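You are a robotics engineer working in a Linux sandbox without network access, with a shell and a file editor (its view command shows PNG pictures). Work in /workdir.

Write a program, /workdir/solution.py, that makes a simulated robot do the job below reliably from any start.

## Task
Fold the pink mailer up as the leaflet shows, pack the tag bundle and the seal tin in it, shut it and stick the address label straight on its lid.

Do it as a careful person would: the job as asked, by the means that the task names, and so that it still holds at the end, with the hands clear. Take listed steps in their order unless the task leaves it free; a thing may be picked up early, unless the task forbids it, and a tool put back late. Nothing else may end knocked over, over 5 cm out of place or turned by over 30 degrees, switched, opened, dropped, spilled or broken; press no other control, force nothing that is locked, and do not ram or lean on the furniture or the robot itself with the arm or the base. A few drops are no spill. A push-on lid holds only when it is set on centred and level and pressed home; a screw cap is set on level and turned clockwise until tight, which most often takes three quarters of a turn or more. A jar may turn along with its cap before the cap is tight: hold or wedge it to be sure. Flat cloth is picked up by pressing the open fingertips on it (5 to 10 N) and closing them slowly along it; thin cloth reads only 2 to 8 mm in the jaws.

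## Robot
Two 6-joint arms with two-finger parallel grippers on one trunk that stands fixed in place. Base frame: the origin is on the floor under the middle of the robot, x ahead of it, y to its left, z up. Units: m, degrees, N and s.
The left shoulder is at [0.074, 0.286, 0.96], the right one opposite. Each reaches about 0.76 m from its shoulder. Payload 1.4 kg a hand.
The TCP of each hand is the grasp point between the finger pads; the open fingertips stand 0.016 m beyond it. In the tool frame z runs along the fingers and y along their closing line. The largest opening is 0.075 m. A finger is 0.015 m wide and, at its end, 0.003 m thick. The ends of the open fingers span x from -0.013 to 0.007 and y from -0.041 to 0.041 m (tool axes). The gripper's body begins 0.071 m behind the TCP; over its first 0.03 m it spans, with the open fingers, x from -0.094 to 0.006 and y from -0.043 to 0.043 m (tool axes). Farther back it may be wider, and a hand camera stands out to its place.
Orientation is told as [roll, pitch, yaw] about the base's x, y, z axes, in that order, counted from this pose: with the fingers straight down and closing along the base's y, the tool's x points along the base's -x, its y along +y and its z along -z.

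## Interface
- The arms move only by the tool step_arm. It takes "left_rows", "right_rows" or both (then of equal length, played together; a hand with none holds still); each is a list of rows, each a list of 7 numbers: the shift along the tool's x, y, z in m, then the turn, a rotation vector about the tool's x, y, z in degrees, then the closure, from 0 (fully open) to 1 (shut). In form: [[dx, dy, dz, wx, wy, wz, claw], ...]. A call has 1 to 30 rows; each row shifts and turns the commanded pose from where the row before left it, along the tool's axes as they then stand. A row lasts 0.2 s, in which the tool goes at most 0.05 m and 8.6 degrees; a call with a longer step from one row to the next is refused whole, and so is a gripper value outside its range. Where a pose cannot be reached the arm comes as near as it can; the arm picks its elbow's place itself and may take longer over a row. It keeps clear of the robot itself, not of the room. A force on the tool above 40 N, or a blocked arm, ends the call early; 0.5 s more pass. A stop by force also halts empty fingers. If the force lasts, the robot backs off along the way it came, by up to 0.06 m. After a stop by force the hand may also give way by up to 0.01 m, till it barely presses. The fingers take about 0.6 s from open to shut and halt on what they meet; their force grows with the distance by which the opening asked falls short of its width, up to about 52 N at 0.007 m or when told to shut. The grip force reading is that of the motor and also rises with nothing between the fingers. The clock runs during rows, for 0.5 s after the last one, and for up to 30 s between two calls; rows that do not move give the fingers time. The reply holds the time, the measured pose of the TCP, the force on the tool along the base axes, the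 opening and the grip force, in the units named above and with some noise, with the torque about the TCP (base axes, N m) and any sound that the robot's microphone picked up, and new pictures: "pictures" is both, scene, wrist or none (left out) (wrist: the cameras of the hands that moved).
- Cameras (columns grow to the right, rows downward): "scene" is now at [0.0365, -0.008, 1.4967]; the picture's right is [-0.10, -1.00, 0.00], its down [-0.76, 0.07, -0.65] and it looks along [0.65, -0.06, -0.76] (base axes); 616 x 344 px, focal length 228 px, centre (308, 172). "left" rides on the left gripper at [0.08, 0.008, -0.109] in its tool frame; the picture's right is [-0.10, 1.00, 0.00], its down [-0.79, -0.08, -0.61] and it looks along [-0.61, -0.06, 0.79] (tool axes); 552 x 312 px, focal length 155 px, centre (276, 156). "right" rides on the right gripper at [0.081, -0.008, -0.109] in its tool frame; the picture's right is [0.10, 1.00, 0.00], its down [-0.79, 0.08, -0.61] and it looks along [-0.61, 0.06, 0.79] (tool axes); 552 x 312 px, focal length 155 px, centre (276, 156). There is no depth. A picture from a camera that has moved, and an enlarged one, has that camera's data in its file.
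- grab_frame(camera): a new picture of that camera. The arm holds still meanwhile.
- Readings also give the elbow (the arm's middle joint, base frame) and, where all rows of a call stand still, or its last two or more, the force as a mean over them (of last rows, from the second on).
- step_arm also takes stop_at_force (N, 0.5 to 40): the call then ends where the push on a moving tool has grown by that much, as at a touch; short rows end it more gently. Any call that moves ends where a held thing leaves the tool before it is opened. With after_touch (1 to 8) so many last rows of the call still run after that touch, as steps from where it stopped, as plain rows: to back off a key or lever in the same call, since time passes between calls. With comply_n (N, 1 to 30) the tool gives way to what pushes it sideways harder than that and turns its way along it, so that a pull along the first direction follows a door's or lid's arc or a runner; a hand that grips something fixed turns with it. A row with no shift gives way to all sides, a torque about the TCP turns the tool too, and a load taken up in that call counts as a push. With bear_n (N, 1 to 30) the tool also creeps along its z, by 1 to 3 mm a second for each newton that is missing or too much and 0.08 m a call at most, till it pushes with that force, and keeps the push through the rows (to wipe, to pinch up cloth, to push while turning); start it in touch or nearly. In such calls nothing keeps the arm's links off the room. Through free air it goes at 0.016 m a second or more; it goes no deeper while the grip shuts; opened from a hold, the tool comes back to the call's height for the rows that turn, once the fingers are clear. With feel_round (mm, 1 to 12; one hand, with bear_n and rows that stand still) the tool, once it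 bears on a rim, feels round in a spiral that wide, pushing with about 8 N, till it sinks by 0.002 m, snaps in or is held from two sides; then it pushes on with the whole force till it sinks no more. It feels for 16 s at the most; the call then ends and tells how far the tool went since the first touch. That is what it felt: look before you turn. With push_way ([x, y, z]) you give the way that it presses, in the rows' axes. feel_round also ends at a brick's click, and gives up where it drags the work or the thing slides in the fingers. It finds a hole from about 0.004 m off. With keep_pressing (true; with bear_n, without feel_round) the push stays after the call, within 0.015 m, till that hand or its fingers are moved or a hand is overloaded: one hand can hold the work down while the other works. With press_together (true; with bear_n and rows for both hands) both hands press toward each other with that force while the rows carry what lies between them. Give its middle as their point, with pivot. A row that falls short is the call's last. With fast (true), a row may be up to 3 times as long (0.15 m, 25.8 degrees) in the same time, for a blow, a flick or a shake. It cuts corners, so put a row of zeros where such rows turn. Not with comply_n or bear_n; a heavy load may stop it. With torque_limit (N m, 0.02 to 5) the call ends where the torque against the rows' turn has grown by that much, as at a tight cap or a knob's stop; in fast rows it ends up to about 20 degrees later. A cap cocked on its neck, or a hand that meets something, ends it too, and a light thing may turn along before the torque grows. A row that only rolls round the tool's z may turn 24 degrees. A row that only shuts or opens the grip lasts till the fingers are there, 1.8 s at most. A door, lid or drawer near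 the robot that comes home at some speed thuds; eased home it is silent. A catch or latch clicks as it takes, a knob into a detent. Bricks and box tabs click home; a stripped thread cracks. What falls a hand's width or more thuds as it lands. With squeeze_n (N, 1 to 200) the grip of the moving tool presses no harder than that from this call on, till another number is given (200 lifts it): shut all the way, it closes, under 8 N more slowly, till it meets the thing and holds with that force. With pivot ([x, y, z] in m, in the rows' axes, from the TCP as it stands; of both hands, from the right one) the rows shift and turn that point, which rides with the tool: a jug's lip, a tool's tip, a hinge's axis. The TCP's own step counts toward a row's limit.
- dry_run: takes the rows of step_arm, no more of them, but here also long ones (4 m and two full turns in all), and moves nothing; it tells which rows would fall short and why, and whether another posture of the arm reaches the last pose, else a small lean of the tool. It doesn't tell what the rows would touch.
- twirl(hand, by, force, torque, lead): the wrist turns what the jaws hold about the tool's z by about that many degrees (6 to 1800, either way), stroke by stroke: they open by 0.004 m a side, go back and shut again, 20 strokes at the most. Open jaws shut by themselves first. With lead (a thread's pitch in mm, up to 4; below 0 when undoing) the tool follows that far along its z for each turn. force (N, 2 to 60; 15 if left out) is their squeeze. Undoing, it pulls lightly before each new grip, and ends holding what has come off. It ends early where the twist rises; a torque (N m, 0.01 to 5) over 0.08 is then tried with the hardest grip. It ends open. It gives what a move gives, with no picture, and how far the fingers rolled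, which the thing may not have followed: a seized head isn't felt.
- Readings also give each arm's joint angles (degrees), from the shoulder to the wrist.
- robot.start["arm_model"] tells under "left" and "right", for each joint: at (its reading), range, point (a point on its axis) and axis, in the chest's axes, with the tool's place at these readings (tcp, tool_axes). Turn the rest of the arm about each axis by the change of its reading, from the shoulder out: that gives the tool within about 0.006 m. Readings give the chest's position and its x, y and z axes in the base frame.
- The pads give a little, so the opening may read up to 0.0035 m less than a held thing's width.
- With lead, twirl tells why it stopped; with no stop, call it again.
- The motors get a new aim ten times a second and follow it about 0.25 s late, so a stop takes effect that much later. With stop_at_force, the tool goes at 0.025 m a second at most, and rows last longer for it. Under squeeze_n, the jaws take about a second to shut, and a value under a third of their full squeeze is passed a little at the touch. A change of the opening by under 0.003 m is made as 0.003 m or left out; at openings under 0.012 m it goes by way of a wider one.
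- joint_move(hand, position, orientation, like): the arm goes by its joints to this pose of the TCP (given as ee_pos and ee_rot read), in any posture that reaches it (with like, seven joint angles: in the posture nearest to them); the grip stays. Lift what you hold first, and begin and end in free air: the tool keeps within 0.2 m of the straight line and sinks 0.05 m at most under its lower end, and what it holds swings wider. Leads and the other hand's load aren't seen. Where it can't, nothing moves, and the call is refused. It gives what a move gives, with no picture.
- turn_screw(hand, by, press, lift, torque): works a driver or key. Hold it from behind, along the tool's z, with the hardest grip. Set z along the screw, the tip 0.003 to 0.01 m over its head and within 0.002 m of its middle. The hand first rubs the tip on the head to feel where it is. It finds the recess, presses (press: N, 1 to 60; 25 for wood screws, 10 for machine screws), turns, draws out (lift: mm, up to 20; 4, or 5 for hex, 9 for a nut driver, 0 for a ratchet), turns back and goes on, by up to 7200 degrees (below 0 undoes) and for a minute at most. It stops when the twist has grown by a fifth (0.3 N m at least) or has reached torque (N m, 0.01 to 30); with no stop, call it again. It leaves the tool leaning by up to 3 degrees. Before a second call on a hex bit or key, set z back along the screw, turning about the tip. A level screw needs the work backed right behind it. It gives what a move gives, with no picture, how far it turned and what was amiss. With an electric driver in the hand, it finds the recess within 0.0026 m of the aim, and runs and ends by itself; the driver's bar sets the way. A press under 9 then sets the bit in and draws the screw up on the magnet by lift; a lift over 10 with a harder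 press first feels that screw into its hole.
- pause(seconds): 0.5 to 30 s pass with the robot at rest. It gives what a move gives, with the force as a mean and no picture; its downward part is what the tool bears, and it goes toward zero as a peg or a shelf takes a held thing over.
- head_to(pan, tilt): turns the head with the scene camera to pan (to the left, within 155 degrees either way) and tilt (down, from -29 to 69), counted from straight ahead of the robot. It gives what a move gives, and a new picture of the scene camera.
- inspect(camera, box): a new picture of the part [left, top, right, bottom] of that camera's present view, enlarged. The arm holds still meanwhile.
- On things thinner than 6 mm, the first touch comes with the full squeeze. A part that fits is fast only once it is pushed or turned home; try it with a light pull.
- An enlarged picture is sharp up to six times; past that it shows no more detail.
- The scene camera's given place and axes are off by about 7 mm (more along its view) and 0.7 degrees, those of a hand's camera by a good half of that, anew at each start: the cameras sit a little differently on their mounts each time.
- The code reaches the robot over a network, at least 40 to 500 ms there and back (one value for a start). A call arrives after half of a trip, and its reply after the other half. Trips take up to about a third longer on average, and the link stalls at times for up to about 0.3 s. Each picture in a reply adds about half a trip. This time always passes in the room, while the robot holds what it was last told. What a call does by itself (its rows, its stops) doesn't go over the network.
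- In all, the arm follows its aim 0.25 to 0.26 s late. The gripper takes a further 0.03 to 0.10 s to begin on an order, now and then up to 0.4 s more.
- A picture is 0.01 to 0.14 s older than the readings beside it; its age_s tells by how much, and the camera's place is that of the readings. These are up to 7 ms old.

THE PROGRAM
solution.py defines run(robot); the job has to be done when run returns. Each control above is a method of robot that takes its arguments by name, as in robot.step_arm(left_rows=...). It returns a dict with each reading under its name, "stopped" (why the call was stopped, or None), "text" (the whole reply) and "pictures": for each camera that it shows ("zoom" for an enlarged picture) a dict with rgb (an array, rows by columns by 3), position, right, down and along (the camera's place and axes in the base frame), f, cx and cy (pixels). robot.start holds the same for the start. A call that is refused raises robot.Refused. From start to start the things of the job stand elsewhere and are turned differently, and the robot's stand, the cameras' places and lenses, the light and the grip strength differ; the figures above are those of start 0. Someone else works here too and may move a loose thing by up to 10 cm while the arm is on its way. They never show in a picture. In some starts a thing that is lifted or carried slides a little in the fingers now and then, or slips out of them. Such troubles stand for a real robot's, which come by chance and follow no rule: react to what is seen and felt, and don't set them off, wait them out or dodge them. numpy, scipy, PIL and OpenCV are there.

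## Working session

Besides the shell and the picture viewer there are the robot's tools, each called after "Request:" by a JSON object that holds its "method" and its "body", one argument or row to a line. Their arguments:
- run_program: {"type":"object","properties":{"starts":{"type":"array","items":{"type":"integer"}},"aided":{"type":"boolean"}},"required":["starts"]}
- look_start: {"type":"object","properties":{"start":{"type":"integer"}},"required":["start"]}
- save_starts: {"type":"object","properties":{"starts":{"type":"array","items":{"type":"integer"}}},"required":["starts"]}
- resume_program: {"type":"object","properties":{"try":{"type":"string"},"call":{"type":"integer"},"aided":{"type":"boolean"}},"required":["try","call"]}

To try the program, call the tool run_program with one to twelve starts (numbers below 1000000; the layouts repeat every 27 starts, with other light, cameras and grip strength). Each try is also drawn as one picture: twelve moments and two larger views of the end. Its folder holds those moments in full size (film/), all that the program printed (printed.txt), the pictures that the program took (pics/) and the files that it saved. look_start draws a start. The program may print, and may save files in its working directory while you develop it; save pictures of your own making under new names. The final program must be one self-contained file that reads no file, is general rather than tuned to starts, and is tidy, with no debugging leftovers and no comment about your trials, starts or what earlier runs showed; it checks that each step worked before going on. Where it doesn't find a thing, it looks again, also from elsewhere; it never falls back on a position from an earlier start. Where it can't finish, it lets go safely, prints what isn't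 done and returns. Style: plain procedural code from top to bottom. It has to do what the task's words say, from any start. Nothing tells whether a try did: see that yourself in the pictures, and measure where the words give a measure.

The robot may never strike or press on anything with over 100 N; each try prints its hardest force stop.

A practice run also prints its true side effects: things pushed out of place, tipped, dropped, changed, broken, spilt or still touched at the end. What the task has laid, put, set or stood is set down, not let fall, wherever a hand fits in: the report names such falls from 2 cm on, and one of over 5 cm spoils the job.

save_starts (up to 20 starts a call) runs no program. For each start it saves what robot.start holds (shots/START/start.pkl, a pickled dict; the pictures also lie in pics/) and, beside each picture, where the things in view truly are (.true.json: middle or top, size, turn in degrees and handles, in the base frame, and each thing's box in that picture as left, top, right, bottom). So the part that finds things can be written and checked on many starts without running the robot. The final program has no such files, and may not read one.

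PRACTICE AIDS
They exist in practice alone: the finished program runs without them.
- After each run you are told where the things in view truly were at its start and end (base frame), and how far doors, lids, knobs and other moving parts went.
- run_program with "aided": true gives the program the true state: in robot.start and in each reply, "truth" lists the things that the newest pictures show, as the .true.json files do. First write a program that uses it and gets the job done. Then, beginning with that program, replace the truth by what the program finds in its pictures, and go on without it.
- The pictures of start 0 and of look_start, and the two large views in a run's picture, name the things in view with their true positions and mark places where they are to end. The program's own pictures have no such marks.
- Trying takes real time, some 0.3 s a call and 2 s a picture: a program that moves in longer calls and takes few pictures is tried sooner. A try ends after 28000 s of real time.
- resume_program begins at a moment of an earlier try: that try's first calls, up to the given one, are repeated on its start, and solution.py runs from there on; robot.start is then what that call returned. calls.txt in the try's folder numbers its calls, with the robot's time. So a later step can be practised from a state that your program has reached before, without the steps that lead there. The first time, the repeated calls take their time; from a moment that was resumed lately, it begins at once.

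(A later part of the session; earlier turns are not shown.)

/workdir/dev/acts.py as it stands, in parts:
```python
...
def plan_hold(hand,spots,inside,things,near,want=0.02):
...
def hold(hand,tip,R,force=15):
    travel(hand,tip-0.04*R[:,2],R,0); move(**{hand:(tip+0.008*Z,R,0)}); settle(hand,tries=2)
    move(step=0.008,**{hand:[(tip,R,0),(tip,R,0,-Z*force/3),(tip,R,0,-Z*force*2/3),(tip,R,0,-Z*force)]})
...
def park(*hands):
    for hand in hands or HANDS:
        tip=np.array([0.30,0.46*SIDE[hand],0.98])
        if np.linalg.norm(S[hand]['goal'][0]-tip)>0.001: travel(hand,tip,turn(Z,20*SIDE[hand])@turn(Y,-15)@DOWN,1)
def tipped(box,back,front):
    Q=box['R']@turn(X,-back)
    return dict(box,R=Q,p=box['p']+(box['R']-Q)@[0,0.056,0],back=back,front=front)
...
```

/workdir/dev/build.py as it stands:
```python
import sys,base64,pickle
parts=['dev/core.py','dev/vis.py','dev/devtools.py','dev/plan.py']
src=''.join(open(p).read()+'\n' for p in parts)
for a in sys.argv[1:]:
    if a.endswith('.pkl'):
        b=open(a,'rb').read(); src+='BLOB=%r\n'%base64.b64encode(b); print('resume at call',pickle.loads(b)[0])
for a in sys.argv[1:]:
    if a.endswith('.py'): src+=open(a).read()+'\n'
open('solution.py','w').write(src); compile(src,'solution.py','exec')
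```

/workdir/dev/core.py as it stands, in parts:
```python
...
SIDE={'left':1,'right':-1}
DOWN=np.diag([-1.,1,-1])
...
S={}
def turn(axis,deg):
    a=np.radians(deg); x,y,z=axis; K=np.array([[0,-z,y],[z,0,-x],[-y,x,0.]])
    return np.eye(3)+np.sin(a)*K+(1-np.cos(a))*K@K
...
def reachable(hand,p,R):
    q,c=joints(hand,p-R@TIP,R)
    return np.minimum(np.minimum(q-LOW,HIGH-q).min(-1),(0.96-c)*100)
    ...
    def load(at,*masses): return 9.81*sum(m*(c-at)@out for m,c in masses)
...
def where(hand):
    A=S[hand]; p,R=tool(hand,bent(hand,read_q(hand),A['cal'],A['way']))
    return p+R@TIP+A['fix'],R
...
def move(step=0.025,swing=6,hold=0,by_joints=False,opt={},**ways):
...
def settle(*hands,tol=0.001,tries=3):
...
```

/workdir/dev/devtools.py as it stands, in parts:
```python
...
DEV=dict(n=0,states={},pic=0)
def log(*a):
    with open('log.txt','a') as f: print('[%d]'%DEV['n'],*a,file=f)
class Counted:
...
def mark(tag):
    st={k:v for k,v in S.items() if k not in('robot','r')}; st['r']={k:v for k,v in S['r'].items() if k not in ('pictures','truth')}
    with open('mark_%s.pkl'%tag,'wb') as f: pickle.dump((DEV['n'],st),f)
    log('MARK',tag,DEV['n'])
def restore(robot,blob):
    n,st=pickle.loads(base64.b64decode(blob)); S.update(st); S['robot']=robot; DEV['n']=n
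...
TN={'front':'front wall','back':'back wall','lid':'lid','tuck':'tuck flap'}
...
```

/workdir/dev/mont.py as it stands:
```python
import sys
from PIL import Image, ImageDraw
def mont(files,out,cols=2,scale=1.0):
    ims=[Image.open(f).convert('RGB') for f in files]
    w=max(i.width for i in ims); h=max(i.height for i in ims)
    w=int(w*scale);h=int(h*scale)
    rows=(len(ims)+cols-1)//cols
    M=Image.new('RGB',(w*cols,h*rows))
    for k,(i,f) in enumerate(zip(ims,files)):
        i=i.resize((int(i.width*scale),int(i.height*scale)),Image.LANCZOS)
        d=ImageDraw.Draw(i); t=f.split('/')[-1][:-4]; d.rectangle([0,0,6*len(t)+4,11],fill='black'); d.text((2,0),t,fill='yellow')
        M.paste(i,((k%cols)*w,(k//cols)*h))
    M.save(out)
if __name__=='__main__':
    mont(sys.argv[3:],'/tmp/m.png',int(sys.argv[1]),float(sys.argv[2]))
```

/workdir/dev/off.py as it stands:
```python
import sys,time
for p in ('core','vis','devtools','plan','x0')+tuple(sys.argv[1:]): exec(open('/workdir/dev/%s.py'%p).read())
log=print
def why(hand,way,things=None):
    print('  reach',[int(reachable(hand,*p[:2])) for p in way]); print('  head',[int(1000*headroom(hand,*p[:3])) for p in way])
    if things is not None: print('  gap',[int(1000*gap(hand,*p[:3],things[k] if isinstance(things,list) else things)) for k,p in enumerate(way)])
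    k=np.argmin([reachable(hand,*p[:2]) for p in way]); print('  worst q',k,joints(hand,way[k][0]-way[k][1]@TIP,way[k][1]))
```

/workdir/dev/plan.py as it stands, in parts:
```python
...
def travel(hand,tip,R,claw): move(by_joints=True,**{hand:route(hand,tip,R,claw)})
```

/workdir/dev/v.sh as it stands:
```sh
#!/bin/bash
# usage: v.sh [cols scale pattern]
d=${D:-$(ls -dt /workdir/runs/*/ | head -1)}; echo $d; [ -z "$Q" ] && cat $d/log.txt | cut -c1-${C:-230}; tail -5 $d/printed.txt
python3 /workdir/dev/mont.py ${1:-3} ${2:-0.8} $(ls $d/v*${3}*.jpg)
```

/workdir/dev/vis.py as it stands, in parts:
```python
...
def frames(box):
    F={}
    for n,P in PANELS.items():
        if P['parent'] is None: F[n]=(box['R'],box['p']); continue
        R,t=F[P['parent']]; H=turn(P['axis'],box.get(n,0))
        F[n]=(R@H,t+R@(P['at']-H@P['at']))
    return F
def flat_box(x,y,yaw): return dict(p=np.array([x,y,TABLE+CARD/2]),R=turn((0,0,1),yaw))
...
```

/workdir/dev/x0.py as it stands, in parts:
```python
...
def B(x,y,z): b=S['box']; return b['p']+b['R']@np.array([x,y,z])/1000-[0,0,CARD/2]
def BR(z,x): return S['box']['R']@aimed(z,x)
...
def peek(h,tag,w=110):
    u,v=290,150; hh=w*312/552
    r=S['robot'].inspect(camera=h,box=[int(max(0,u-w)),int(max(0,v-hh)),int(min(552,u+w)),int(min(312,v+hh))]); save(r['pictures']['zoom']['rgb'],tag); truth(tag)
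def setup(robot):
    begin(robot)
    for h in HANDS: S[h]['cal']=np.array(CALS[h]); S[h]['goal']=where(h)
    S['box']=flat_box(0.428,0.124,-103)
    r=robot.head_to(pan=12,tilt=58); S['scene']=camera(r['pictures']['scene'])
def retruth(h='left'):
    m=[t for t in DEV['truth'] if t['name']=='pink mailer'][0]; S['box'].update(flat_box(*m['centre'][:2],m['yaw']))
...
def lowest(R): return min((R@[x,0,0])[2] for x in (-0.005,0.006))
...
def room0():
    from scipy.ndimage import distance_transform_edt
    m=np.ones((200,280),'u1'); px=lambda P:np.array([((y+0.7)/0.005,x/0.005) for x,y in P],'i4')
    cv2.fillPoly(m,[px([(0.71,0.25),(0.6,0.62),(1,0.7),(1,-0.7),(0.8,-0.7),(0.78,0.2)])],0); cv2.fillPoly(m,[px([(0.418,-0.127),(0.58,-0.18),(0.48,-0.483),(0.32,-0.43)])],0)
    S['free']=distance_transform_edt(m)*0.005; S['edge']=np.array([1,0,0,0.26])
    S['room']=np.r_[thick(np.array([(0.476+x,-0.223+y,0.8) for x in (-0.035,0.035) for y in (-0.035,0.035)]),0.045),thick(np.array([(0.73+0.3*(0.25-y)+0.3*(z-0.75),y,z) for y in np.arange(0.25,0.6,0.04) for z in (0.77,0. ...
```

Request:
{"method": "resume_program", "body": {
  "try": "runs/027_start0",
  "call": 25,
  "aided": true
}}

```text
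start 0: the program ran to its end; ended at 276 s after 174 calls; force stops 0; side effects: swap box is still touched; picture: runs/031_start0/film.png
truly, at the start (base frame, m): pink mailer middle [0.428, 0.124, 0.751], turned -103.0 degrees; tag bundle middle [0.436, -0.348, 0.768], turned -18.0 degrees; pink mailer inside top [0.432, 0.123, 0.752], turned -103.0 degrees; seal tin middle [0.412, -0.421, 0.767], turned -18.0 degrees; address label middle [0.464, -0.262, 0.834], turned -18.0 degrees; pink mailer right front ear middle [0.322, 0.038, 0.751], turned to -0.0 degrees (shut 90.0, open 0.0); pink mailer front wall middle [0.345, 0.143, 0.751], turned to 0.0 degrees (shut 90.0, open 0.0); pink mailer right outer wall middle [0.401, 0.012, 0.751], turned to -0.0 degrees (shut 90.0, open 0.0); pink mailer right wall top middle [0.394, -0.019, 0.751], turned to 0.0 degrees (shut 90.0, open 0.0); pink mailer right inner wall middle [0.387, -0.049, 0.751], turned to 0.0 degrees (shut 90.0, open 0.0); pink mailer right back ear middle [0.484, -0.001, 0.751], turned to 0.0 degrees (shut 90.0, open 0.0); pink mailer left front ear middle [0.371, 0.248, 0.751], turned to -0.0 degrees (shut 90.0, open 0.0); pink mailer back wall middle [0.511, 0.104, 0.751], turned to -0.0 degrees (shut 90.0, open 0.0); pink mailer left outer wall middle [0.454, 0.236, 0.751], turned to -0.0 degrees (shut 90.0, open 0.0); pink mailer left wall top middle [0.461, 0.266, 0.751], turned to 0.0 degrees (shut 90.0, open 0.0); label feeder middle [0.476, -0.223, 0.796], turned -18.0 degrees
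truly, at the end (base frame, m): pink mailer middle [0.412, 0.111, 0.751], turned -44.0 degrees; tag bundle middle [0.436, -0.348, 0.768], turned -18.0 degrees; pink mailer inside top [0.415, 0.114, 0.752], turned -44.0 degrees; seal tin middle [0.412, -0.421, 0.767], turned -18.0 degrees; address label middle [0.464, -0.262, 0.834], turned -18.0 degrees; pink mailer front wall middle [0.354, 0.05, 0.751], turned to 0.0 degrees (shut 90.0, open 0.0); pink mailer back wall middle [0.471, 0.173, 0.751], turned to 0.0 degrees (shut 90.0, open 0.0); pink mailer right front ear middle [0.433, -0.024, 0.752], turned to 1.3 degrees (shut 90.0, open 0.0); pink mailer left outer wall middle [0.329, 0.19, 0.751], turned to 0.0 degrees (shut 90.0, open 0.0); pink mailer left back ear middle [0.392, 0.246, 0.751], turned to 0.0 degrees (shut 90.0, open 0.0); pink mailer right outer wall middle [0.496, 0.032, 0.751], turned to 0.0 degrees (shut 90.0, open 0.0); pink mailer left wall top middle [0.306, 0.212, 0.751], turned to -0.0 degrees (shut 90.0, open 0.0); pink mailer right wall top middle [0.518, 0.01, 0.751], turned to 0.0 degrees (shut 90.0, open 0.0); pink mailer left front ear middle [0.276, 0.125, 0.751], turned to 0.0 degrees (shut 90.0, open 0.0); pink mailer right back ear middle [0.548, 0.097, 0.751], turned to 0.1 degrees (shut 90.0, open 0.0); pink mailer lid middle [0.529, 0.233, 0.751], turned to -0.0 degrees (shut 90.0, open 0.0)
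truly, parts that move: pink mailer right front ear turns from 90 (shut) to 0 (open) degrees: -0 at the start, -0 to 1.3 on the way, 1.3 at the end; pink mailer front wall turns from 90 (shut) to 0 (open) degrees: 0 at the start, 0 to 3.8 on the way, 0 at the end; pink mailer right outer wall turns from 90 (shut) to 0 (open) degrees: -0 at the start, -0 to -0 on the way, 0 at the end; pink mailer right wall top turns from 90 (shut) to 0 (open) degrees: 0 at the start, 0 to 0 on the way, 0 at the end; pink mailer right inner wall turns from 90 (shut) to 0 (open) degrees: 0 at the start, 0 to 0 on the way, 0 at the end; pink mailer right back ear turns from 90 (shut) to 0 (open) degrees: 0 at the start, 0 to 0.1 on the way, 0.1 at the end; pink mailer left front ear turns from 90 (shut) to 0 (open) degrees: -0 at the start, -0 to -0 on the way, 0 at the end; pink mailer back wall turns from 90 (shut) to 0 (open) degrees: -0 at the start, -0 to -0 on the way, 0 at the end
```

```bash
cd /workdir; C=200 dev/v.sh 6 0.4 _p | grep -v '   T '
```

```text
/workdir/runs/031_start0/
[48] RES t0 4 t1 6 P 3.5 N 2 rise 6 | 1.2 (28.7 14.2) | 1.2 (-8.6 -3.3) | 0.4 (3.2 -1.8) | 0.9 (3.5 -2.1) | 1.5 (4.5 -2.5) |
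[69] RES t0 4 t1 10 P 3.5 N 2 rise 6 | 2.7 (2.8 1.8) | 1.0 (-7.5 -3.4) | 0.7 (3.1 -1.8) | 1.2 (3.6 -2.1) | 1.9 (5.0 -2.2) |
[90] RES t0 4 t1 15 P 3.5 N 2 rise 6 | 1.0 (24.9 10.7) | 1.0 (-8.7 -3.7) | 0.5 (3.7 -0.9) | 0.5 (4.7 -1.6) | 0.5 (9.7 -0.9) |
[111] RES t0 4 t1 6 P 5 N 3 rise 6 | 3.4 (3.1 2.2) | 1.0 (-9.4 -3.3) |  (4.2 -1.3) | 0.5 (4.4 -1.7) | 1.1 (5.4 -2.1) |
[132] RES t0 4 t1 10 P 5 N 3 rise 6 | 0.9 (27.3 12.2) | 0.9 (-8.9 -4.0) |  (5.6 -1.6) | 0.4 (6.4 -2.1) | 0.9 (7.5 -2.2) |
[153] RES t0 4 t1 15 P 5 N 3 rise 6 | 3.8 fearR 1.1 (2.7 2.8) | 0.9 fearR 1.1 (-11.2 -4.0) | fearR 1.1 (4.6 -1.4) | 0.3 fearR 1.1 (5.2 -1.6) | 0.6 fearR 1.0 (8.6 -0.8) |
[174] RES t0 4 t1 10 P 7 N 4 rise 6 | 2.5 fearR 1.0 (2.9 0.9) | 1.1 fearR 1.0 (-7.2 -3.8) | 0.7 fearR 1.0 (5.3 -1.4) | 1.1 fearR 1.0 (5.8 -1.9) | 2.2 fearR 1.0 (7.4 -1.9) |
[195] RES t0 4 t1 20 P 4 N 2 rise 6 | fearR 1.3 (29.0 14.0) | fearR 1.3 (-10.0 -3.9) | fearR 1.3 (30.0 18.0) | fearR 1.3 (28.4 15.0) | fearR 1.3 (26.2 18.1) |
```

View /tmp/m.png

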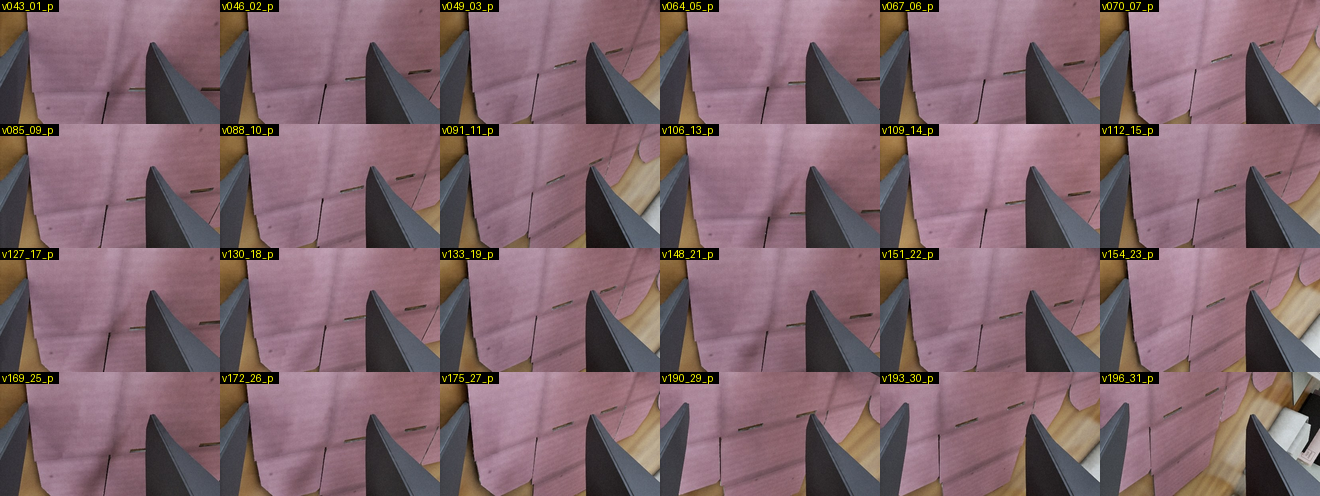

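```bash
cd /workdir; grep -l "OK  " runs/*/log.txt; grep -h -E "OK  |fail" $(grep -l "OK  " runs/*/log.txt | tail -1) | cut -c1-170 | head -24; cat shots/0/pics/*scene.true.json 2>/dev/null | head -c 600; ls shots/0 shots/0/*
```

```text
runs/017_start0/log.txt
runs/018_start0/log.txt
[18] OK   side t 8 s 0 F 3.0 N 1 v 2 | -2.4 z -1.5 in 1.2 z -0.3 -> 1.7 z 9.6 {'outerL': 2, 'topL': 3, 'innerL': 2}
[28] OK   side t 8 s 0 F 3.0 N 2 v 6 | -5.8 z -1.1 in 0.2 z -0.2 -> 1.0 z 9.1 {'outerL': 3, 'topL': 2, 'innerL': 2}
[36] OK   side t 8 s 15 F 6.0 N 1 v 6 | -5.0 z -1.1 in 2.9 z 0.5 -> 4.3 z 10.5 {'outerL': 2, 'topL': 3, 'innerL': 3}
[46] OK   side t 3 s 0 F 3.0 N 1 v 6 | -3.8 z -1.7 in 0.4 z -0.3 -> 1.0 z 9.7 {'outerL': 3, 'topL': 2, 'innerL': 2}
[56] OK   side t 3 s 0 F 3.0 N 1 v 6 | -4.6 z -1.5 in 0.3 z -0.4 -> 0.6 z 9.7 {'outerL': 3, 'topL': 2, 'innerL': 2}
[66] OK   side t 5 s 15 F 6.0 N 3 v 2 | -5.3 z -1.1 in 1.3 z -0.2 -> 2.7 z 12.9 {'topL': 6, 'innerL': 6}
[76] OK   side t 3 s 0 F 6.0 N 3 v 6 | -6.2 z -1.7 in 1.5 z -0.7 -> 2.6 z 12.5 {'outerL': 2, 'topL': 4, 'innerL': 4}
[84] OK   side t 8 s 0 F 4.5 N 1 v 2 | -5.0 z -1.1 in 0.9 z 0.7 -> 1.6 z 10.3 {'outerL': 2, 'topL': 3, 'innerL': 3}
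[94] OK   side t 3 s 0 F 4.5 N 2 v 6 | -1.3 z -1.5 in 1.7 z -0.5 -> 2.5 z 12.0 {'outerL': 2, 'topL': 3, 'innerL': 3}
[104] OK   side t 8 s 15 F 6.0 N 3 v 2 | -5.8 z -0.8 in 0.4 z -0.3 -> 2.1 z 11.2 {'outerL': 1, 'topL': 4, 'innerL': 4}
[114] fail wing t 8 s 25 F 3.0 N 2 v 6 | -4.7 z -2.2 in 2.4 z 0.5 -> 26.2 z 6.9 {}
[123] fail wing t 8 s 25 F 3.0 N 2 v 2 | -3.7 z -1.6 in 1.2 z 2.0 -> 23.1 z 10.1 {'wingL': 1}
[133] fail wing t 8 s 25 F 4.5 N 3 v 6 | -4.6 z -1.7 in 12.1 z 1.4 -> 35.1 z 9.5 {}
[142] fail front t 5 s 15 F 4.5 N 2 v 2 | -4.2 z -1.0 in 15.2 z 4.1 -> 35.5 z 20.0 {}
[151] fail front t 8 s 0 F 6.0 N 2 v 2 | -7.7 z -1.1 in 48.6 z 18.3 -> 51.2 z 31.5 {}
[160] fail front t 8 s 15 F 6.0 N 2 v 2 | -5.0 z -1.0 in 26.4 z 6.1 -> 43.4 z 23.9 {}
[169] fail front t 8 s 15 F 4.5 N 2 v 2 | -6.2 z -0.8 in 24.7 z 6.8 -> 29.4 z 19.5 {}
[178] fail front t 8 s 0 F 4.5 N 1 v 6 | -4.9 z -1.1 in 30.5 z 9.9 -> 34.9 z 24.2 {}
[186] fail front t 5 s 0 F 3.0 N 1 v 2 | -6.7 z -1.7 in 3.5 z 1.5 -> 20.2 z 14.4 {}
[193] fail front t 8 s 15 F 4.5 N 1 v 2 | -4.9 z -1.2 in 9.4 z 2.1 -> 26.0 z 15.4 {}
[202] fail front t 5 s 0 F 4.5 N 2 v 6 | -6.2 z -1.6 in 8.3 z 2.7 -> 31.2 z 20.6 {}
[211] fail front t 5 s 0 F 4.5 N 3 v 6 | -7.1 z -1.6 in 6.0 z 1.2 -> 26.2 z 17.9 {}
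[220] fail front t 8 s 0 F 4.5 N 3 v 6 | -4.3 z -1.4 in 5.0 z 1.0 -> 27.7 z 18.8 {'front': 1}
[230] OK   front t 3 s 0 F 4.5 N 3 v 6 | -6.1 z -1.8 in 0.9 z -0.3 -> 1.4 z 7.2 {'front': 6, 'fearL': 1}
{"time_s": 0.0, "things": [{"name": "pink mailer", "centre": [0.428, 0.124, 0.751], "size": [0.171, 0.112, 0.002], "yaw": -103.0, "tilt": 0, "foot_top_z": [0.75, 0.752], "box": [233, 216, 288, 243]}, {"name": "tag bundle", "centre": [0.436, -0.348, 0.768], "size": [0.076, 0.042, 0.017], "yaw": -18.0, "tilt": 0, "foot_top_z": [0.759, 0.776], "box": [384, 200, 397, 222]}, {"name": "pink mailer inside", "top": [0.432, 0.123, 0.752], "size": [0.132, 0.086], "yaw": -103.0}, {"name": "seal tin", "centre": [0.412, -0.421, 0.767], "size": [0.05, 0.05, 0.017], "yaw": -18.0, "tilt": 0, "foot_top_z": [0.shots/0/start.pkl

shots/0:
pics
start.pkl

shots/0/pics:
000_left.json
000_left.png
000_left.true.json
000_right.json
000_right.png
000_right.true.json
000_scene.json
000_scene.png
000_scene.true.json
```

```bash
cd /workdir; grep -h -E "OK  |fail" runs/017_start0/log.txt | grep -E "ear" | cut -c1-150 | head; cat > dev/e20.py <<'E'
def angs(h):
    S['robot'].inspect(camera=h,box=[150,80,430,238]); T={t['name'].replace('pink mailer ',''):t for t in DEV['truth']}
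    return ' '.join('%s %.1f'%(k,T[n]['now']) for k,n in TN.items() if n in T and abs(T[n]['now'])>0.15)
def trial(h,name,edge,az,L,t0,t1,P,N,rise,v):
    box=S['box']; F=box['R']@turn(Z,az); E=B(*edge,0)
    def W(z,t,inw=0,P=0,N=0):
        plane=F@turn(X,t); R=plane@turn(Z,FLIP)@DOWN
        return (E+Z*(z/1000+0.003*np.sin(np.radians(t)))+F[:,1]*(inw+L-np.sqrt(L*L-min(z,0.9*L)**2))/1000+plane[:,1]*0.0375,R,0,F[:,1]*P-Z*N)
    def A(t):
        e=(where(h)[0]-W(0,t)[0])@F*1000; return '%s (%.1f %.1f) |'%(angs(h),e[1],e[2])
    FLIP=0; m=reachable(h,*W(0,t0)[:2]); FLIP=180
    if reachable(h,*W(0,t0)[:2])<m: FLIP=0
    travel(h,*W(30,t0,-15)[:3]); move(**{h:W(8,t0,-5)}); settle(h,tries=2)
    move(step=0.004,hold=1,**{h:[W(0,t0,-5),W(0,t0,-5,0,2),W(0,t0,-5,0,4)]})
    move(step=0.004,hold=1,**{h:[W(0,t0,-2,1.5,4),W(0,t0,0,3.5,4),W(0,t0,0,3.5,3),W(0,t0,0,3.5,2)]})
    move(step=1,swing=30,**{h:[W(z,t0+z/3,0,3.5,0) for z in np.arange(v,rise+1,v)]}); a0=A(t0)
    move(step=0.008,hold=1,**{h:[W(rise,t0,-28),W(0,t1,-7),W(0,t1,-7,0,2),W(0,t1,-7,0,4)]}); a1=A(t1)
    move(step=0.004,hold=1,**{h:[W(0,t1,-2,P/2,N),W(0,t1,0,P,N),W(0,t1,1,P,N)]}); a2=A(t1); peek(h,'p',90)
    move(step=0.004,swing=3,hold=1,**{h:[W(0,t1+15,8,P,N)]}); a4=A(t1+15)
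    log('RES',name,'t1',t1,'P',P,'N',N,'rise',rise,v,'|',a0,a1,a2,a4); peek(h,'p',90)
    move(step=0.008,**{h:[W(3,t1+15,-15),W(40,t0,-35)]})
    move(step=0.012,**{h:[W(50,6,-15),W(0,6,15,0,5),W(30,6,15)]})
    peek(h,'q',270); retruth()
def run(robot):
    robot=Counted(robot); setup(robot); room0(); park()
    c,o=plan_hold('right',[np.array((x,0)) for x in (40,60,80)],on_floor,S['room'],(60,0)); hold('right',*o); mark('a')
    for name,edge,L,opts in (('side',(-205.3,0),60,((15,3,1.5,12,4),(25,3,1.5,24,6),(25,3,1.5,36,12))),('ear',(-135.3,-78),52,((15,3,1.5,12,4),(25,3,1.5,24,6),(25,3,1.5,24,12),(25,3,1.5,36,12)))):
        for o in opts: trial('left',name,edge,-90,L,5,*o)
E
python3 dev/build.py dev/x0.py dev/acts.py dev/e20.py
```

```text
[161] fail ear face t 12 s 0 d 6 p 16 v 14 | in 0.0 z -2.4 -> 11.4 z 11.3 {}
[169] fail ear face t 22 s 0 d 3 p 16 v 14 | in 1.7 z -0.7 -> 18.3 z 11.3 {}
[177] fail ear face t 0 s 15 d 6 p 24 v 14 | in -6.1 z 4.4 -> 18.9 z 12.2 {}
[185] fail ear face t 0 s 0 d 6 p 16 v 3 | in -1.6 z 2.5 -> 16.3 z 12.0 {}
[193] OK   ear face t 6 s 0 d 3 p 24 v 14 | in 3.2 z -2.8 -> 6.7 z 10.9 {'fearL': 15}
[202] fail ear face t 22 s 15 d 6 p 10 v 6 | in -2.2 z -0.9 -> 6.4 z 10.3 {'fearL': 1}
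[209] fail ear face t 12 s 0 d 6 p 10 v 14 | in -0.4 z -2.0 -> 6.9 z 11.7 {'fearL': 1}
[218] fail ear face t 12 s 0 d 6 p 16 v 14 | in 0.4 z -2.6 -> 13.4 z 12.6 {}
[225] fail ear face t 22 s 0 d 3 p 10 v 14 | in -0.9 z -0.8 -> 8.5 z 11.8 {}
[233] fail ear edge t 12 s 15 d 6 p 24 v 14 | in 6.0 z 0.9 -> 23.7 z 12.2 {}
```

Request:
{"method": "run_program", "body": {
  "starts": [0],
  "aided": true
}}

```text
start 0: the program ran to its end; ended at 182 s after 139 calls; force stops 0; side effects: swap box is still touched; swap box right side is still touched; picture: runs/032_start0/film.png
truly, at the start (base frame, m): pink mailer middle [0.428, 0.124, 0.751], turned -103.0 degrees; tag bundle middle [0.436, -0.348, 0.768], turned -18.0 degrees; pink mailer inside top [0.432, 0.123, 0.752], turned -103.0 degrees; seal tin middle [0.412, -0.421, 0.767], turned -18.0 degrees; address label middle [0.464, -0.262, 0.834], turned -18.0 degrees; pink mailer right front ear middle [0.322, 0.038, 0.751], turned to -0.0 degrees (shut 90.0, open 0.0); pink mailer front wall middle [0.345, 0.143, 0.751], turned to 0.0 degrees (shut 90.0, open 0.0); pink mailer right outer wall middle [0.401, 0.012, 0.751], turned to -0.0 degrees (shut 90.0, open 0.0); pink mailer right wall top middle [0.394, -0.019, 0.751], turned to 0.0 degrees (shut 90.0, open 0.0); pink mailer right inner wall middle [0.387, -0.049, 0.751], turned to 0.0 degrees (shut 90.0, open 0.0); pink mailer right back ear middle [0.484, -0.001, 0.751], turned to 0.0 degrees (shut 90.0, open 0.0); pink mailer left front ear middle [0.371, 0.248, 0.751], turned to -0.0 degrees (shut 90.0, open 0.0); pink mailer back wall middle [0.511, 0.104, 0.751], turned to -0.0 degrees (shut 90.0, open 0.0); pink mailer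 left outer wall middle [0.454, 0.236, 0.751], turned to -0.0 degrees (shut 90.0, open 0.0); pink mailer left wall top middle [0.461, 0.266, 0.751], turned to 0.0 degrees (shut 90.0, open 0.0); label feeder middle [0.476, -0.223, 0.796], turned -18.0 degrees
truly, at the end (base frame, m): pink mailer middle [0.428, 0.122, 0.751], turned -103.0 degrees; tag bundle middle [0.436, -0.348, 0.768], turned -18.0 degrees; pink mailer inside top [0.432, 0.121, 0.752], turned -103.0 degrees; seal tin middle [0.412, -0.421, 0.767], turned -18.0 degrees; address label middle [0.464, -0.262, 0.834], turned -18.0 degrees; pink mailer right outer wall middle [0.402, 0.01, 0.751], turned to -0.0 degrees (shut 90.0, open 0.0); pink mailer left front ear middle [0.37, 0.245, 0.756], turned to 12.4 degrees (shut 90.0, open 0.0); pink mailer right wall top middle [0.395, -0.021, 0.751], turned to 0.0 degrees (shut 90.0, open 0.0); pink mailer front wall middle [0.345, 0.141, 0.751], turned to 0.0 degrees (shut 90.0, open 0.0); pink mailer right back ear middle [0.485, -0.002, 0.751], turned to 0.0 degrees (shut 90.0, open 0.0); pink mailer right front ear middle [0.322, 0.035, 0.751], turned to 0.0 degrees (shut 90.0, open 0.0); pink mailer left outer wall middle [0.453, 0.234, 0.751], turned to 0.0 degrees (shut 90.0, open 0.0); pink mailer back wall middle [0.511, 0.103, 0.751], turned to -0.0 degrees (shut 90.0, open 0.0); pink mailer right inner wall middle [0.388, -0.051, 0.751], turned to -0.0 degrees (shut 90.0, open 0.0); pink mailer left wall top middle [0.46, 0.265, 0.751], turned to -0.1 degrees (shut 90.0, open 0.0); pink mailer left inner wall middle [0.467, 0.295, 0.751], turned to 0.1 degrees (shut 90.0, open 0.0)
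truly, parts that move: pink mailer right front ear turns from 90 (shut) to 0 (open) degrees: -0 at the start, -0 to -0 on the way, 0 at the end; pink mailer front wall turns from 90 (shut) to 0 (open) degrees: 0 at the start, 0 to 0.1 on the way, 0 at the end; pink mailer right outer wall turns from 90 (shut) to 0 (open) degrees: -0 at the start, -0 to -0 on the way, -0 at the end; pink mailer right wall top turns from 90 (shut) to 0 (open) degrees: 0 at the start, 0 to 0 on the way, 0 at the end; pink mailer right inner wall turns from 90 (shut) to 0 (open) degrees: 0 at the start, 0 to 0 on the way, -0 at the end; pink mailer right back ear turns from 90 (shut) to 0 (open) degrees: 0 at the start, 0 to 0 on the way, 0 at the end; pink mailer left front ear turns from 90 (shut) to 0 (open) degrees: -0 at the start, -0 to 60.4 on the way, 12.4 at the end; pink mailer back wall turns from 90 (shut) to 0 (open) degrees: -0 at the start, -0 to -0 on the way, -0 at the end
```

```bash
cd /workdir; C=300 dev/v.sh 5 0.45 _p | grep -v '   T '
```

```text
/workdir/runs/032_start0/
[8] MARK a 8
[23] RES side t1 15 P 3 N 1.5 rise 12 4 | outerL 2.7 topL 2.1 innerL 1.9 (4.2 12.2) | outerL 0.3 topL 1.1 innerL 1.2 (-9.0 -1.9) | outerL 0.3 topL 1.1 innerL 1.2 (1.4 -0.3) | outerL 0.6 topL 1.1 innerL 1.2 (4.9 -1.4) |
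[42] RES side t1 25 P 3 N 1.5 rise 24 6 | innerL 0.2 (15.7 26.7) | innerL 0.2 (-9.2 -2.6) | innerL 0.2 (0.5 -0.3) | innerL 0.2 (4.1 -1.8) |
[61] RES side t1 25 P 3 N 1.5 rise 36 12 |  (25.1 43.3) |  (-10.9 -2.4) |  (-0.4 -0.2) |  (3.3 -1.7) |
[80] RES ear t1 15 P 3 N 1.5 rise 12 4 | fearL 10.7 (3.1 12.2) |  (-7.6 -1.9) |  (0.1 -0.1) | fearL 0.7 (3.0 -1.8) |
[99] RES ear t1 25 P 3 N 1.5 rise 24 6 | fearL 3.1 (18.3 30.4) | fearL 3.1 (-9.9 -1.9) | fearL 2.9 (0.1 0.0) | fearL 12.2 (9.0 -0.1) |
[116] RES ear t1 25 P 3 N 1.5 rise 24 12 | fearL 32.7 (9.7 30.1) | fearL 11.6 (-11.1 -1.9) | fearL 13.4 (5.2 0.6) | fearL 18.5 (13.6 0.2) |
[135] RES ear t1 25 P 3 N 1.5 rise 36 12 | fearL 60.4 (27.8 44.8) | fearL 27.9 (-5.9 -2.2) | fearL 27.9 (15.1 1.5) | fearL 28.1 (20.0 0.3) |
```

View /tmp/m.png

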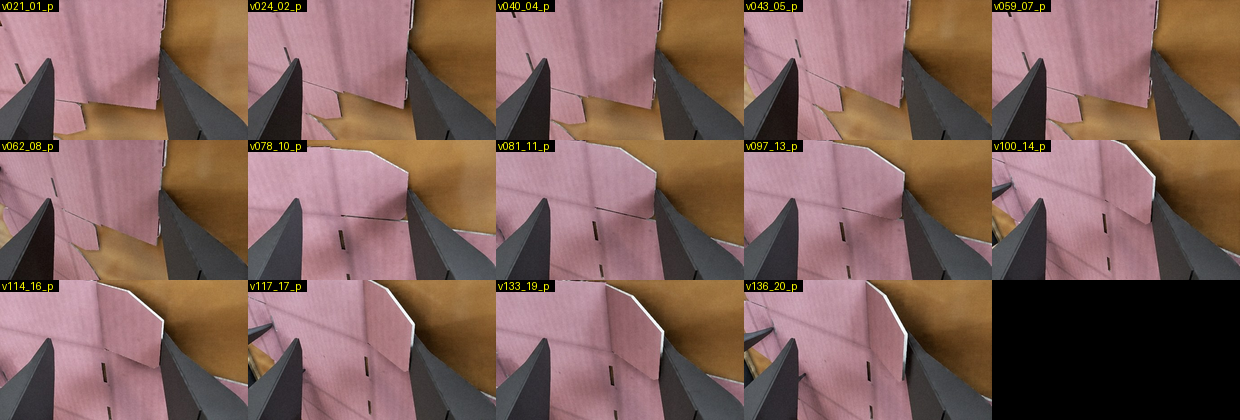

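```bash
cd /workdir; cat > dev/e21.py <<'E'
def angs(h):
    S['robot'].inspect(camera=h,box=[100,50,480,265]); T={t['name'].replace('pink mailer ',''):t for t in DEV['truth']}
    if 'pink mailer' in T: retruth()
    return [T[TN[k]]['now'] if TN[k] in T else -9 for k in ('fearR','front')]
def trial(h,edge,az,t0,P0,N0,P,v,dt,rel):
    box=S['box']; F=box['R']@turn(Z,az); E=B(*edge,0)
    def W(z,t,inw=0,P=0,N=0):
        plane=F@turn(X,t); R=plane@turn(Z,FLIP)@DOWN
        return (E+Z*(z/1000+0.003*np.sin(np.radians(t)))+F[:,1]*(inw+z*z/150)/1000+plane[:,1]*0.0375,R,0,F[:,1]*P-Z*N)
    FLIP=0; m=reachable(h,*W(0,t0)[:2]); FLIP=180
    if reachable(h,*W(0,t0)[:2])<m: FLIP=0
    if np.linalg.norm(S[h]['goal'][0]-W(20,t0)[0])>0.07: travel(h,*W(30,t0,-15)[:3])
    move(**{h:W(8,t0,-4)}); settle(h,tries=2)
    move(step=1,swing=30,**{h:[W(4,t0,-4),W(0,t0,-4),W(0,t0,-4,0,2),W(0,t0,-4,0,4),W(0,t0,-4,0,4),W(0,t0,-2,P0/2,4),W(0,t0,0,P0,4),W(0,t0,0,P0,(4+N0)/2),W(0,t0,0,P0,N0),W(0,t0,0,P0,N0)]
      +[W(0,t0,0,P,N0*(1-(k+1)/rel)) for k in range(rel)]+[W(z,t0+z*dt,0,P,0) for z in np.linspace(0,22,int(22/v)+1)[1:]]}); a0=angs(h)
    move(step=0.008,**{h:[W(22,t0,-20)]}); a1=angs(h)
    log('RES',t0,P0,N0,P,v,dt,rel,*a0,*a1)
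    if max(a1)>0.4: move(step=0.012,**{h:[W(35,t0,-12),W(25,t0,10),W(0,t0,10,0,5),W(0,t0,10,0,5),W(20,t0,10),W(20,t0,-4)]}); a=angs(h); log('flat',*a)
def run(robot):
    robot=Counted(robot); restore(robot,BLOB); g=np.random.default_rng(1)
    R=BR([0.19,-0.46,-0.87],[0.33,-0.8,0.5]); hold('left',B(-20,20,1.5)-Z*lowest(R),R); move(left=(None,None,0,-15*Z-2*S['box']['R'][:,1]))
    for k in range(70):
        trial('right',(123,-103.5),30,*[g.choice(o) for o in ((2,6,12),(2.5,3.5,4.5),(1.5,2.5,3.5),(1.5,2.5,3.5),(3,5,7),(0,0.5),(0,1,3))])
E
python3 dev/build.py dev/x0.py dev/acts.py dev/e21.py runs/027_start0/mark_a.pkl
```

```text
resume at call 25
```

Request:
{"method": "resume_program", "body": {
  "try": "runs/027_start0",
  "call": 25,
  "aided": true
}}

```text
start 0: the program ran to its end; ended at 928 s after 627 calls; force stops 0; side effects: swap box is still touched; picture: runs/033_start0/film.png
truly, at the start (base frame, m): pink mailer middle [0.428, 0.124, 0.751], turned -103.0 degrees; tag bundle middle [0.436, -0.348, 0.768], turned -18.0 degrees; pink mailer inside top [0.432, 0.123, 0.752], turned -103.0 degrees; seal tin middle [0.412, -0.421, 0.767], turned -18.0 degrees; address label middle [0.464, -0.262, 0.834], turned -18.0 degrees; pink mailer right front ear middle [0.322, 0.038, 0.751], turned to -0.0 degrees (shut 90.0, open 0.0); pink mailer front wall middle [0.345, 0.143, 0.751], turned to 0.0 degrees (shut 90.0, open 0.0); pink mailer right outer wall middle [0.401, 0.012, 0.751], turned to -0.0 degrees (shut 90.0, open 0.0); pink mailer right wall top middle [0.394, -0.019, 0.751], turned to 0.0 degrees (shut 90.0, open 0.0); pink mailer right inner wall middle [0.387, -0.049, 0.751], turned to 0.0 degrees (shut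 90.0, open 0.0); pink mailer right back ear middle [0.484, -0.001, 0.751], turned to 0.0 degrees (shut 90.0, open 0.0); pink mailer left front ear middle [0.371, 0.248, 0.751], turned to -0.0 degrees (shut 90.0, open 0.0); pink mailer back wall middle [0.511, 0.104, 0.751], turned to -0.0 degrees (shut 90.0, open 0.0); pink mailer left outer wall middle [0.454, 0.236, 0.751], turned to -0.0 degrees (shut 90.0, open 0.0); pink mailer left wall top middle [0.461, 0.266, 0.751], turned to 0.0 degrees (shut 90.0, open 0.0); label feeder middle [0.476, -0.223, 0.796], turned -18.0 degrees
truly, at the end (base frame, m): pink mailer middle [0.405, 0.106, 0.751], turned -49.0 degrees; tag bundle middle [0.436, -0.348, 0.768], turned -18.0 degrees; pink mailer inside top [0.408, 0.108, 0.752], turned -49.0 degrees; address label middle [0.464, -0.262, 0.834], turned -18.0 degrees; pink mailer right front ear middle [0.412, -0.03, 0.756], turned to 10.6 degrees (shut 90.0, open 0.0); pink mailer back wall middle [0.469, 0.161, 0.751], turned to 0.0 degrees (shut 90.0, open 0.0); pink mailer right outer wall middle [0.48, 0.019, 0.751], turned to 0.0 degrees (shut 90.0, open 0.0); pink mailer right wall top middle [0.501, -0.005, 0.751], turned to 0.0 degrees (shut 90.0, open 0.0); pink mailer left outer wall middle [0.33, 0.192, 0.751], turned to 0.0 degrees (shut 90.0, open 0.0); pink mailer left back ear middle [0.397, 0.242, 0.751], turned to 0.0 degrees (shut 90.0, open 0.0); pink mailer right inner wall middle [0.521, -0.028, 0.751], turned to -0.0 degrees (shut 90.0, open 0.0); pink mailer front wall middle [0.341, 0.05, 0.751], turned to -0.0 degrees (shut 90.0, open 0.0); pink mailer left wall top middle [0.309, 0.216, 0.751], turned to -0.0 degrees (shut 90.0, open 0.0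); pink mailer left front ear middle [0.271, 0.133, 0.751], turned to 0.0 degrees (shut 90.0, open 0.0); pink mailer right back ear middle [0.539, 0.078, 0.751], turned to 0.1 degrees (shut 90.0, open 0.0); pink mailer lid middle [0.533, 0.216, 0.751], turned to -0.0 degrees (shut 90.0, open 0.0)
truly, parts that move: pink mailer right front ear turns from 90 (shut) to 0 (open) degrees: -0 at the start, -0 to 54.6 on the way, 10.6 at the end; pink mailer front wall turns from 90 (shut) to 0 (open) degrees: 0 at the start, 0 to 8.6 on the way, -0 at the end; pink mailer right outer wall turns from 90 (shut) to 0 (open) degrees: -0 at the start, -0 to 0.1 on the way, 0 at the end; pink mailer right wall top turns from 90 (shut) to 0 (open) degrees: 0 at the start, 0 to 0 on the way, 0 at the end; pink mailer right inner wall turns from 90 (shut) to 0 (open) degrees: 0 at the start, 0 to 0 on the way, -0 at the end; pink mailer right back ear turns from 90 (shut) to 0 (open) degrees: 0 at the start, 0 to 0.1 on the way, 0.1 at the end; pink mailer left front ear turns from 90 (shut) to 0 (open) degrees: -0 at the start, -0 to -0 on the way, 0 at the end; pink mailer back wall turns from 90 (shut) to 0 (open) degrees: -0 at the start, -0 to -0 on the way, 0 at the end
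```

```bash
cd /workdir; d=$(ls -dt runs/*/ | head -1); tail -3 $d/printed.txt; grep -E "RES|flat" $d/log.txt | cut -d' ' -f2- | tr '\n' '|' | sed 's/|flat/ f/g; s/RES //g' | tr '|' '\n' | paste - - 
```

```text
6 3.5 3.5 3.5 3 0.0 3 18.8 4.8 3.4 0.6 f 3.1 0.0	12 2.5 1.5 3.5 5 0.0 3 34.3 6.4 12.7 0.8 f 8.0 -0.0
2 3.5 2.5 2.5 3 0.0 3 29.0 4.4 11.7 1.1 f 7.8 -0.0	12 4.5 2.5 3.5 3 0.0 3 35.3 7.9 13.6 1.0 f 8.3 -0.0
2 2.5 1.5 2.5 7 0.0 1 28.2 4.3 12.0 1.0 f 8.0 0.0	6 4.5 1.5 2.5 3 0.0 3 34.4 6.0 12.6 1.0 f 8.4 -0.0
2 2.5 2.5 2.5 3 0.5 3 33.2 5.4 12.3 0.7 f 8.1 -0.0	12 2.5 3.5 1.5 5 0.5 0 35.5 4.4 13.0 0.9 f 8.4 -0.0
12 2.5 1.5 3.5 5 0.5 0 41.8 6.2 17.1 1.0 f 9.2 -0.0	2 3.5 2.5 2.5 7 0.0 1 33.2 5.7 13.7 1.1 f 8.9 -0.0
12 4.5 2.5 1.5 7 0.5 3 13.3 0.8 13.3 0.8 f 8.8 -0.0	6 3.5 1.5 2.5 5 0.5 3 36.3 5.7 13.7 1.0 f 9.0 -0.0
2 3.5 3.5 1.5 5 0.5 1 33.6 4.5 13.2 0.8 f 8.6 -0.0	6 4.5 2.5 3.5 7 0.0 0 39.2 8.6 14.6 0.9 f 9.2 -0.0
6 4.5 1.5 3.5 7 0.5 3 39.6 6.2 15.2 0.9 f 9.2 -0.0	2 3.5 3.5 2.5 3 0.0 0 32.0 5.3 13.4 0.9 f 8.9 -0.0
2 4.5 3.5 3.5 7 0.5 0 37.6 6.9 14.3 0.9 f 9.1 -0.0	6 3.5 1.5 3.5 3 0.5 1 44.2 7.1 18.6 0.9 f 9.5 -0.0
2 4.5 2.5 3.5 7 0.0 1 32.6 5.9 13.9 0.8 f 9.1 -0.0	2 4.5 2.5 3.5 7 0.5 3 39.9 7.2 15.2 0.8 f 9.4 -0.0
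12 2.5 1.5 2.5 5 0.5 3 42.6 5.6 16.9 1.0 f 9.6 -0.0	6 3.5 2.5 3.5 3 0.0 3 34.0 6.1 14.1 0.9 f 9.2 -0.0
6 4.5 3.5 3.5 5 0.5 0 42.7 6.7 17.1 0.9 f 9.4 -0.0	6 2.5 1.5 3.5 7 0.5 0 40.6 5.7 15.6 0.8 f 9.5 -0.0
12 4.5 1.5 1.5 7 0.5 1 38.8 3.7 15.0 1.1 f 9.5 -0.0	2 2.5 2.5 3.5 3 0.0 3 34.0 5.9 14.0 1.0 f 9.1 -0.0
12 2.5 2.5 2.5 5 0.0 1 38.8 6.8 14.9 1.0 f 9.6 -0.0	2 3.5 2.5 2.5 3 0.0 1 34.7 6.1 14.1 1.1 f 9.1 -0.0
12 3.5 1.5 3.5 5 0.5 0 48.6 6.3 21.1 1.0 f 10.3 -0.0	6 4.5 3.5 1.5 5 0.0 3 24.3 1.7 16.0 1.3 f 9.9 -0.0
2 3.5 3.5 2.5 7 0.0 3 30.3 4.2 15.4 1.1 f 9.5 -0.0	12 2.5 1.5 1.5 3 0.0 0 35.0 3.2 15.0 1.2 f 9.4 -0.0
12 2.5 3.5 3.5 3 0.5 3 42.7 4.9 16.0 0.9 f 10.3 -0.0	2 2.5 2.5 1.5 5 0.0 1 29.6 2.1 15.9 1.2 f 9.9 -0.0
6 3.5 1.5 2.5 5 0.5 3 47.9 6.0 20.4 1.0 f 10.4 -0.0	12 3.5 2.5 1.5 5 0.5 1 30.8 2.5 15.8 1.1 f 10.0 -0.0
2 2.5 1.5 1.5 5 0.0 0 31.2 3.0 15.5 1.1 f 9.6 -0.0	2 4.5 1.5 3.5 5 0.0 3 35.5 6.9 15.1 1.2 f 9.4 -0.0
12 4.5 1.5 3.5 7 0.5 3 53.0 5.8 23.7 1.1 f 11.2 -0.0	6 3.5 3.5 3.5 7 0.0 1 35.4 6.1 17.4 1.1 f 10.7 -0.0
6 2.5 1.5 2.5 5 0.0 0 36.4 3.7 16.9 1.0 f 10.3 -0.0	2 4.5 2.5 1.5 7 0.5 0 36.8 4.3 16.6 1.0 f 10.0 -0.0
12 4.5 3.5 2.5 7 0.0 0 37.6 4.5 16.3 1.2 f 10.0 -0.0	12 3.5 2.5 3.5 3 0.5 3 48.7 5.1 19.1 1.2 f 11.0 -0.0
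12 2.5 3.5 3.5 7 0.0 3 39.5 4.8 17.2 1.0 f 10.5 -0.0	6 4.5 1.5 1.5 7 0.5 1 37.1 3.2 16.7 1.0 f 10.2 -0.0
12 4.5 1.5 2.5 7 0.5 1 45.0 4.7 17.6 1.2 f 11.1 -0.0	6 3.5 1.5 1.5 5 0.5 3 33.4 3.0 17.4 1.1 f 10.7 -0.0
12 2.5 1.5 3.5 7 0.5 3 54.5 5.7 24.6 1.2 f 11.6 -0.0	6 4.5 2.5 2.5 5 0.0 1 30.5 3.8 18.2 1.1 f 11.1 -0.0
12 3.5 1.5 1.5 3 0.0 1 17.9 0.9 17.9 0.9 f 10.9 -0.0	12 4.5 1.5 2.5 7 0.5 1 43.8 4.3 17.6 1.1 f 10.7 -0.0
12 2.5 2.5 3.5 5 0.0 3 39.5 5.4 17.2 1.1 f 10.4 -0.0	2 3.5 3.5 2.5 3 0.0 3 34.9 4.5 16.9 1.1 f 10.1 -0.0
2 3.5 1.5 3.5 7 0.5 1 43.7 5.6 17.3 1.1 f 10.4 -0.0	6 4.5 3.5 2.5 3 0.0 1 36.8 4.5 16.8 1.2 f 10.1 -0.0
6 3.5 3.5 2.5 7 0.0 1 35.7 4.2 16.7 1.1 f 9.9 -0.0	2 2.5 2.5 1.5 5 0.5 3 36.0 3.3 16.5 1.1 f 9.7 -0.0
6 3.5 1.5 3.5 3 0.5 0 54.6 5.8 24.5 1.2 f 11.6 -0.0	6 2.5 1.5 2.5 7 0.5 0 44.1 4.9 18.4 1.2 f 11.2 -0.0
6 2.5 3.5 3.5 5 0.5 1 48.4 5.0 19.6 1.2 f 11.3 -0.0	12 2.5 2.5 3.5 5 0.5 0 52.5 5.0 22.6 1.2 f 11.5 -0.0
12 2.5 2.5 3.5 5 0.5 1 51.8 4.4 21.4 1.1 f 11.3 -0.0	2 2.5 3.5 3.5 3 0.5 1 46.7 5.2 19.1 1.1 f 11.3 -0.0
12 2.5 3.5 3.5 7 0.0 1 47.1 6.3 19.3 1.3 f 11.4 -0.0	2 2.5 1.5 2.5 3 0.5 0 38.4 4.4 18.1 1.3 f 10.8 -0.0
6 3.5 1.5 2.5 7 0.5 0 47.5 5.1 19.0 1.1 f 11.3 -0.0	12 2.5 3.5 2.5 7 0.5 3 48.1 4.3 19.4 1.1 f 11.4 -0.0
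6 4.5 3.5 1.5 3 0.0 1 28.8 2.3 18.2 1.2 f 11.0 -0.0	6 2.5 1.5 3.5 5 0.0 0 33.7 5.5 17.6 1.1 f 10.6 -0.0
```

```bash
cd /workdir; cat >> dev/acts.py <<'E'
def blade(hand,point,az,tilt,claw=0,push=0,down=0):
    F=S['box']['R']@turn(Z,az); plane=F@turn(X,tilt); R=plane@DOWN
    if R[:2,0]@(S['box']['p'][:2]-[0.06,0.3*SIDE[hand]])>0: R=R@turn(Z,180)
    return point+0.003*np.sin(np.radians(tilt))*Z+plane[:,1]*0.0375*(1-claw),R,claw,F[:,1]*push-Z*down
E
cat > /tmp/t.py <<'E'
exec(open('/workdir/dev/off.py').read()); exec(open('/workdir/dev/acts.py').read())
n,st=pickle.load(open('/workdir/runs/027_start0/mark_a.pkl','rb')); S.update(st)
def blade2(point,az,tilt,flip,claw=0):
    F=S['box']['R']@turn(Z,az); plane=F@turn(X,tilt); R=plane@turn(Z,flip)@DOWN
    return point+0.003*np.sin(np.radians(tilt))*Z+plane[:,1]*0.0375*(1-claw),R,claw
for pose in ((0.405,0.102,-51),(0.40,0.14,-30),(0.40,0.14,-70),(0.40,0.14,-90),(0.38,0.14,-51)):
  S['box']=flat_box(*pose); print(pose)
  for flip in (0,180):
    way=[blade2(B(123,-103.5,0),30,5,flip),blade2(B(123,-103.5,0),30,40,flip),blade2(B(45,-105,0),0,40,flip),blade2(B(45,-80,40),0,40,flip)]
    Q,o=frames(tipped(S['box'],68,25))['front']; way.append(blade2(Q@[0.045,-0.09,0]+o,0,40,flip,0.5))
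    why('right',way,S['room'])
E
python3 /tmp/t.py
```

```text
(0.405, 0.102, -51)
  reach [40, 56, 26, 26, 26]
  head [33, 20, 20, 60, 172]
  gap [17, -26, 48, 58, 108]
  worst q 2 (array([ 40.0836,  29.7839,  43.2161, -22.995 ,  -0.6965,  90.8301]), np.float64(-0.4917452610147059))
  reach [0, -2, 39, 38, 36]
  head [33, 20, 20, 60, 172]
  gap [33, 22, 71, 97, 152]
  worst q 1 (array([  32.9618,   28.6897,   43.3985,  -16.2457,   22.2202, -119.1329]), np.float64(-0.49451357712386723))
(0.4, 0.14, -30)
  reach [-3, 51, 46, 45, 42]
  head [33, 20, 20, 60, 172]
  gap [98, 18, 6, 33, 162]
  worst q 0 (array([ 35.2649,  83.2957, -73.6774,  77.49  ,   4.0807,  35.368 ]), np.float64(0.9990005927684121))
  reach [-21, -26, 17, 18, 19]
  head [33, 20, 20, 60, 172]
  gap [98, 18, 75, 103, 164]
  worst q 1 (array([  29.7485,   41.1306,   16.5132,    9.7515,   33.9228, -143.275 ]), np.float64(-0.04802003296226033))
(0.4, 0.14, -70)
  reach [37, 37, -2, 0, 4]
  head [33, 20, 20, 60, 172]
  gap [46, 26, 137, 138, 138]
  worst q 2 (array([ 56.9599,  32.0608,  36.6871, -12.5892, -22.7357, 119.9599]), np.float64(-0.389546827351289))
  reach [28, 28, 58, 60, 46]
  head [33, 20, 20, 60, 164]
  gap [96, 59, 155, 164, 211]
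  worst q 0 (array([ 51.5735,  45.3206,   1.2763,  38.405 ,  -0.1371, -88.4325]), np.float64(0.21617496381973905))
(0.4, 0.14, -90)
  reach [10, 9, -34, -30, -19]
  head [33, 20, 20, 60, 158]
  gap [96, 110, 144, 144, 144]
  worst q 2 (array([ 67.3331,  38.0399,  21.846 ,  12.1946, -36.3801, 151.4018]), np.float64(-0.1406451932035994))
  reach [46, 44, 49, 50, 21]
  head [33, 15, 20, 60, 157]
  gap [115, 128, 223, 221, 223]
  worst q 4 (array([ 60.0497,  51.4083, -34.4106,  50.2725, -33.8451, -36.9493]), np.float64(0.7451426541221522))
(0.38, 0.14, -51)
  reach [40, 54, 20, 20, 21]
  head [33, 20, 20, 60, 162]
  gap [42, -9, 78, 88, 122]
  worst q 2 (array([ 47.8075,  30.845 ,  40.9591, -21.4698,  -5.6482,  96.7689]), np.float64(-0.45707111782932874))
  reach [6, 4, 44, 43, 40]
  head [33, 20, 20, 60, 157]
  gap [68, 44, 110, 132, 197]
  worst q 1 (array([  41.0411,   29.1211,   43.3248,  -18.9904,   17.5395, -112.1271]), np.float64(-0.4933956015856452))
```

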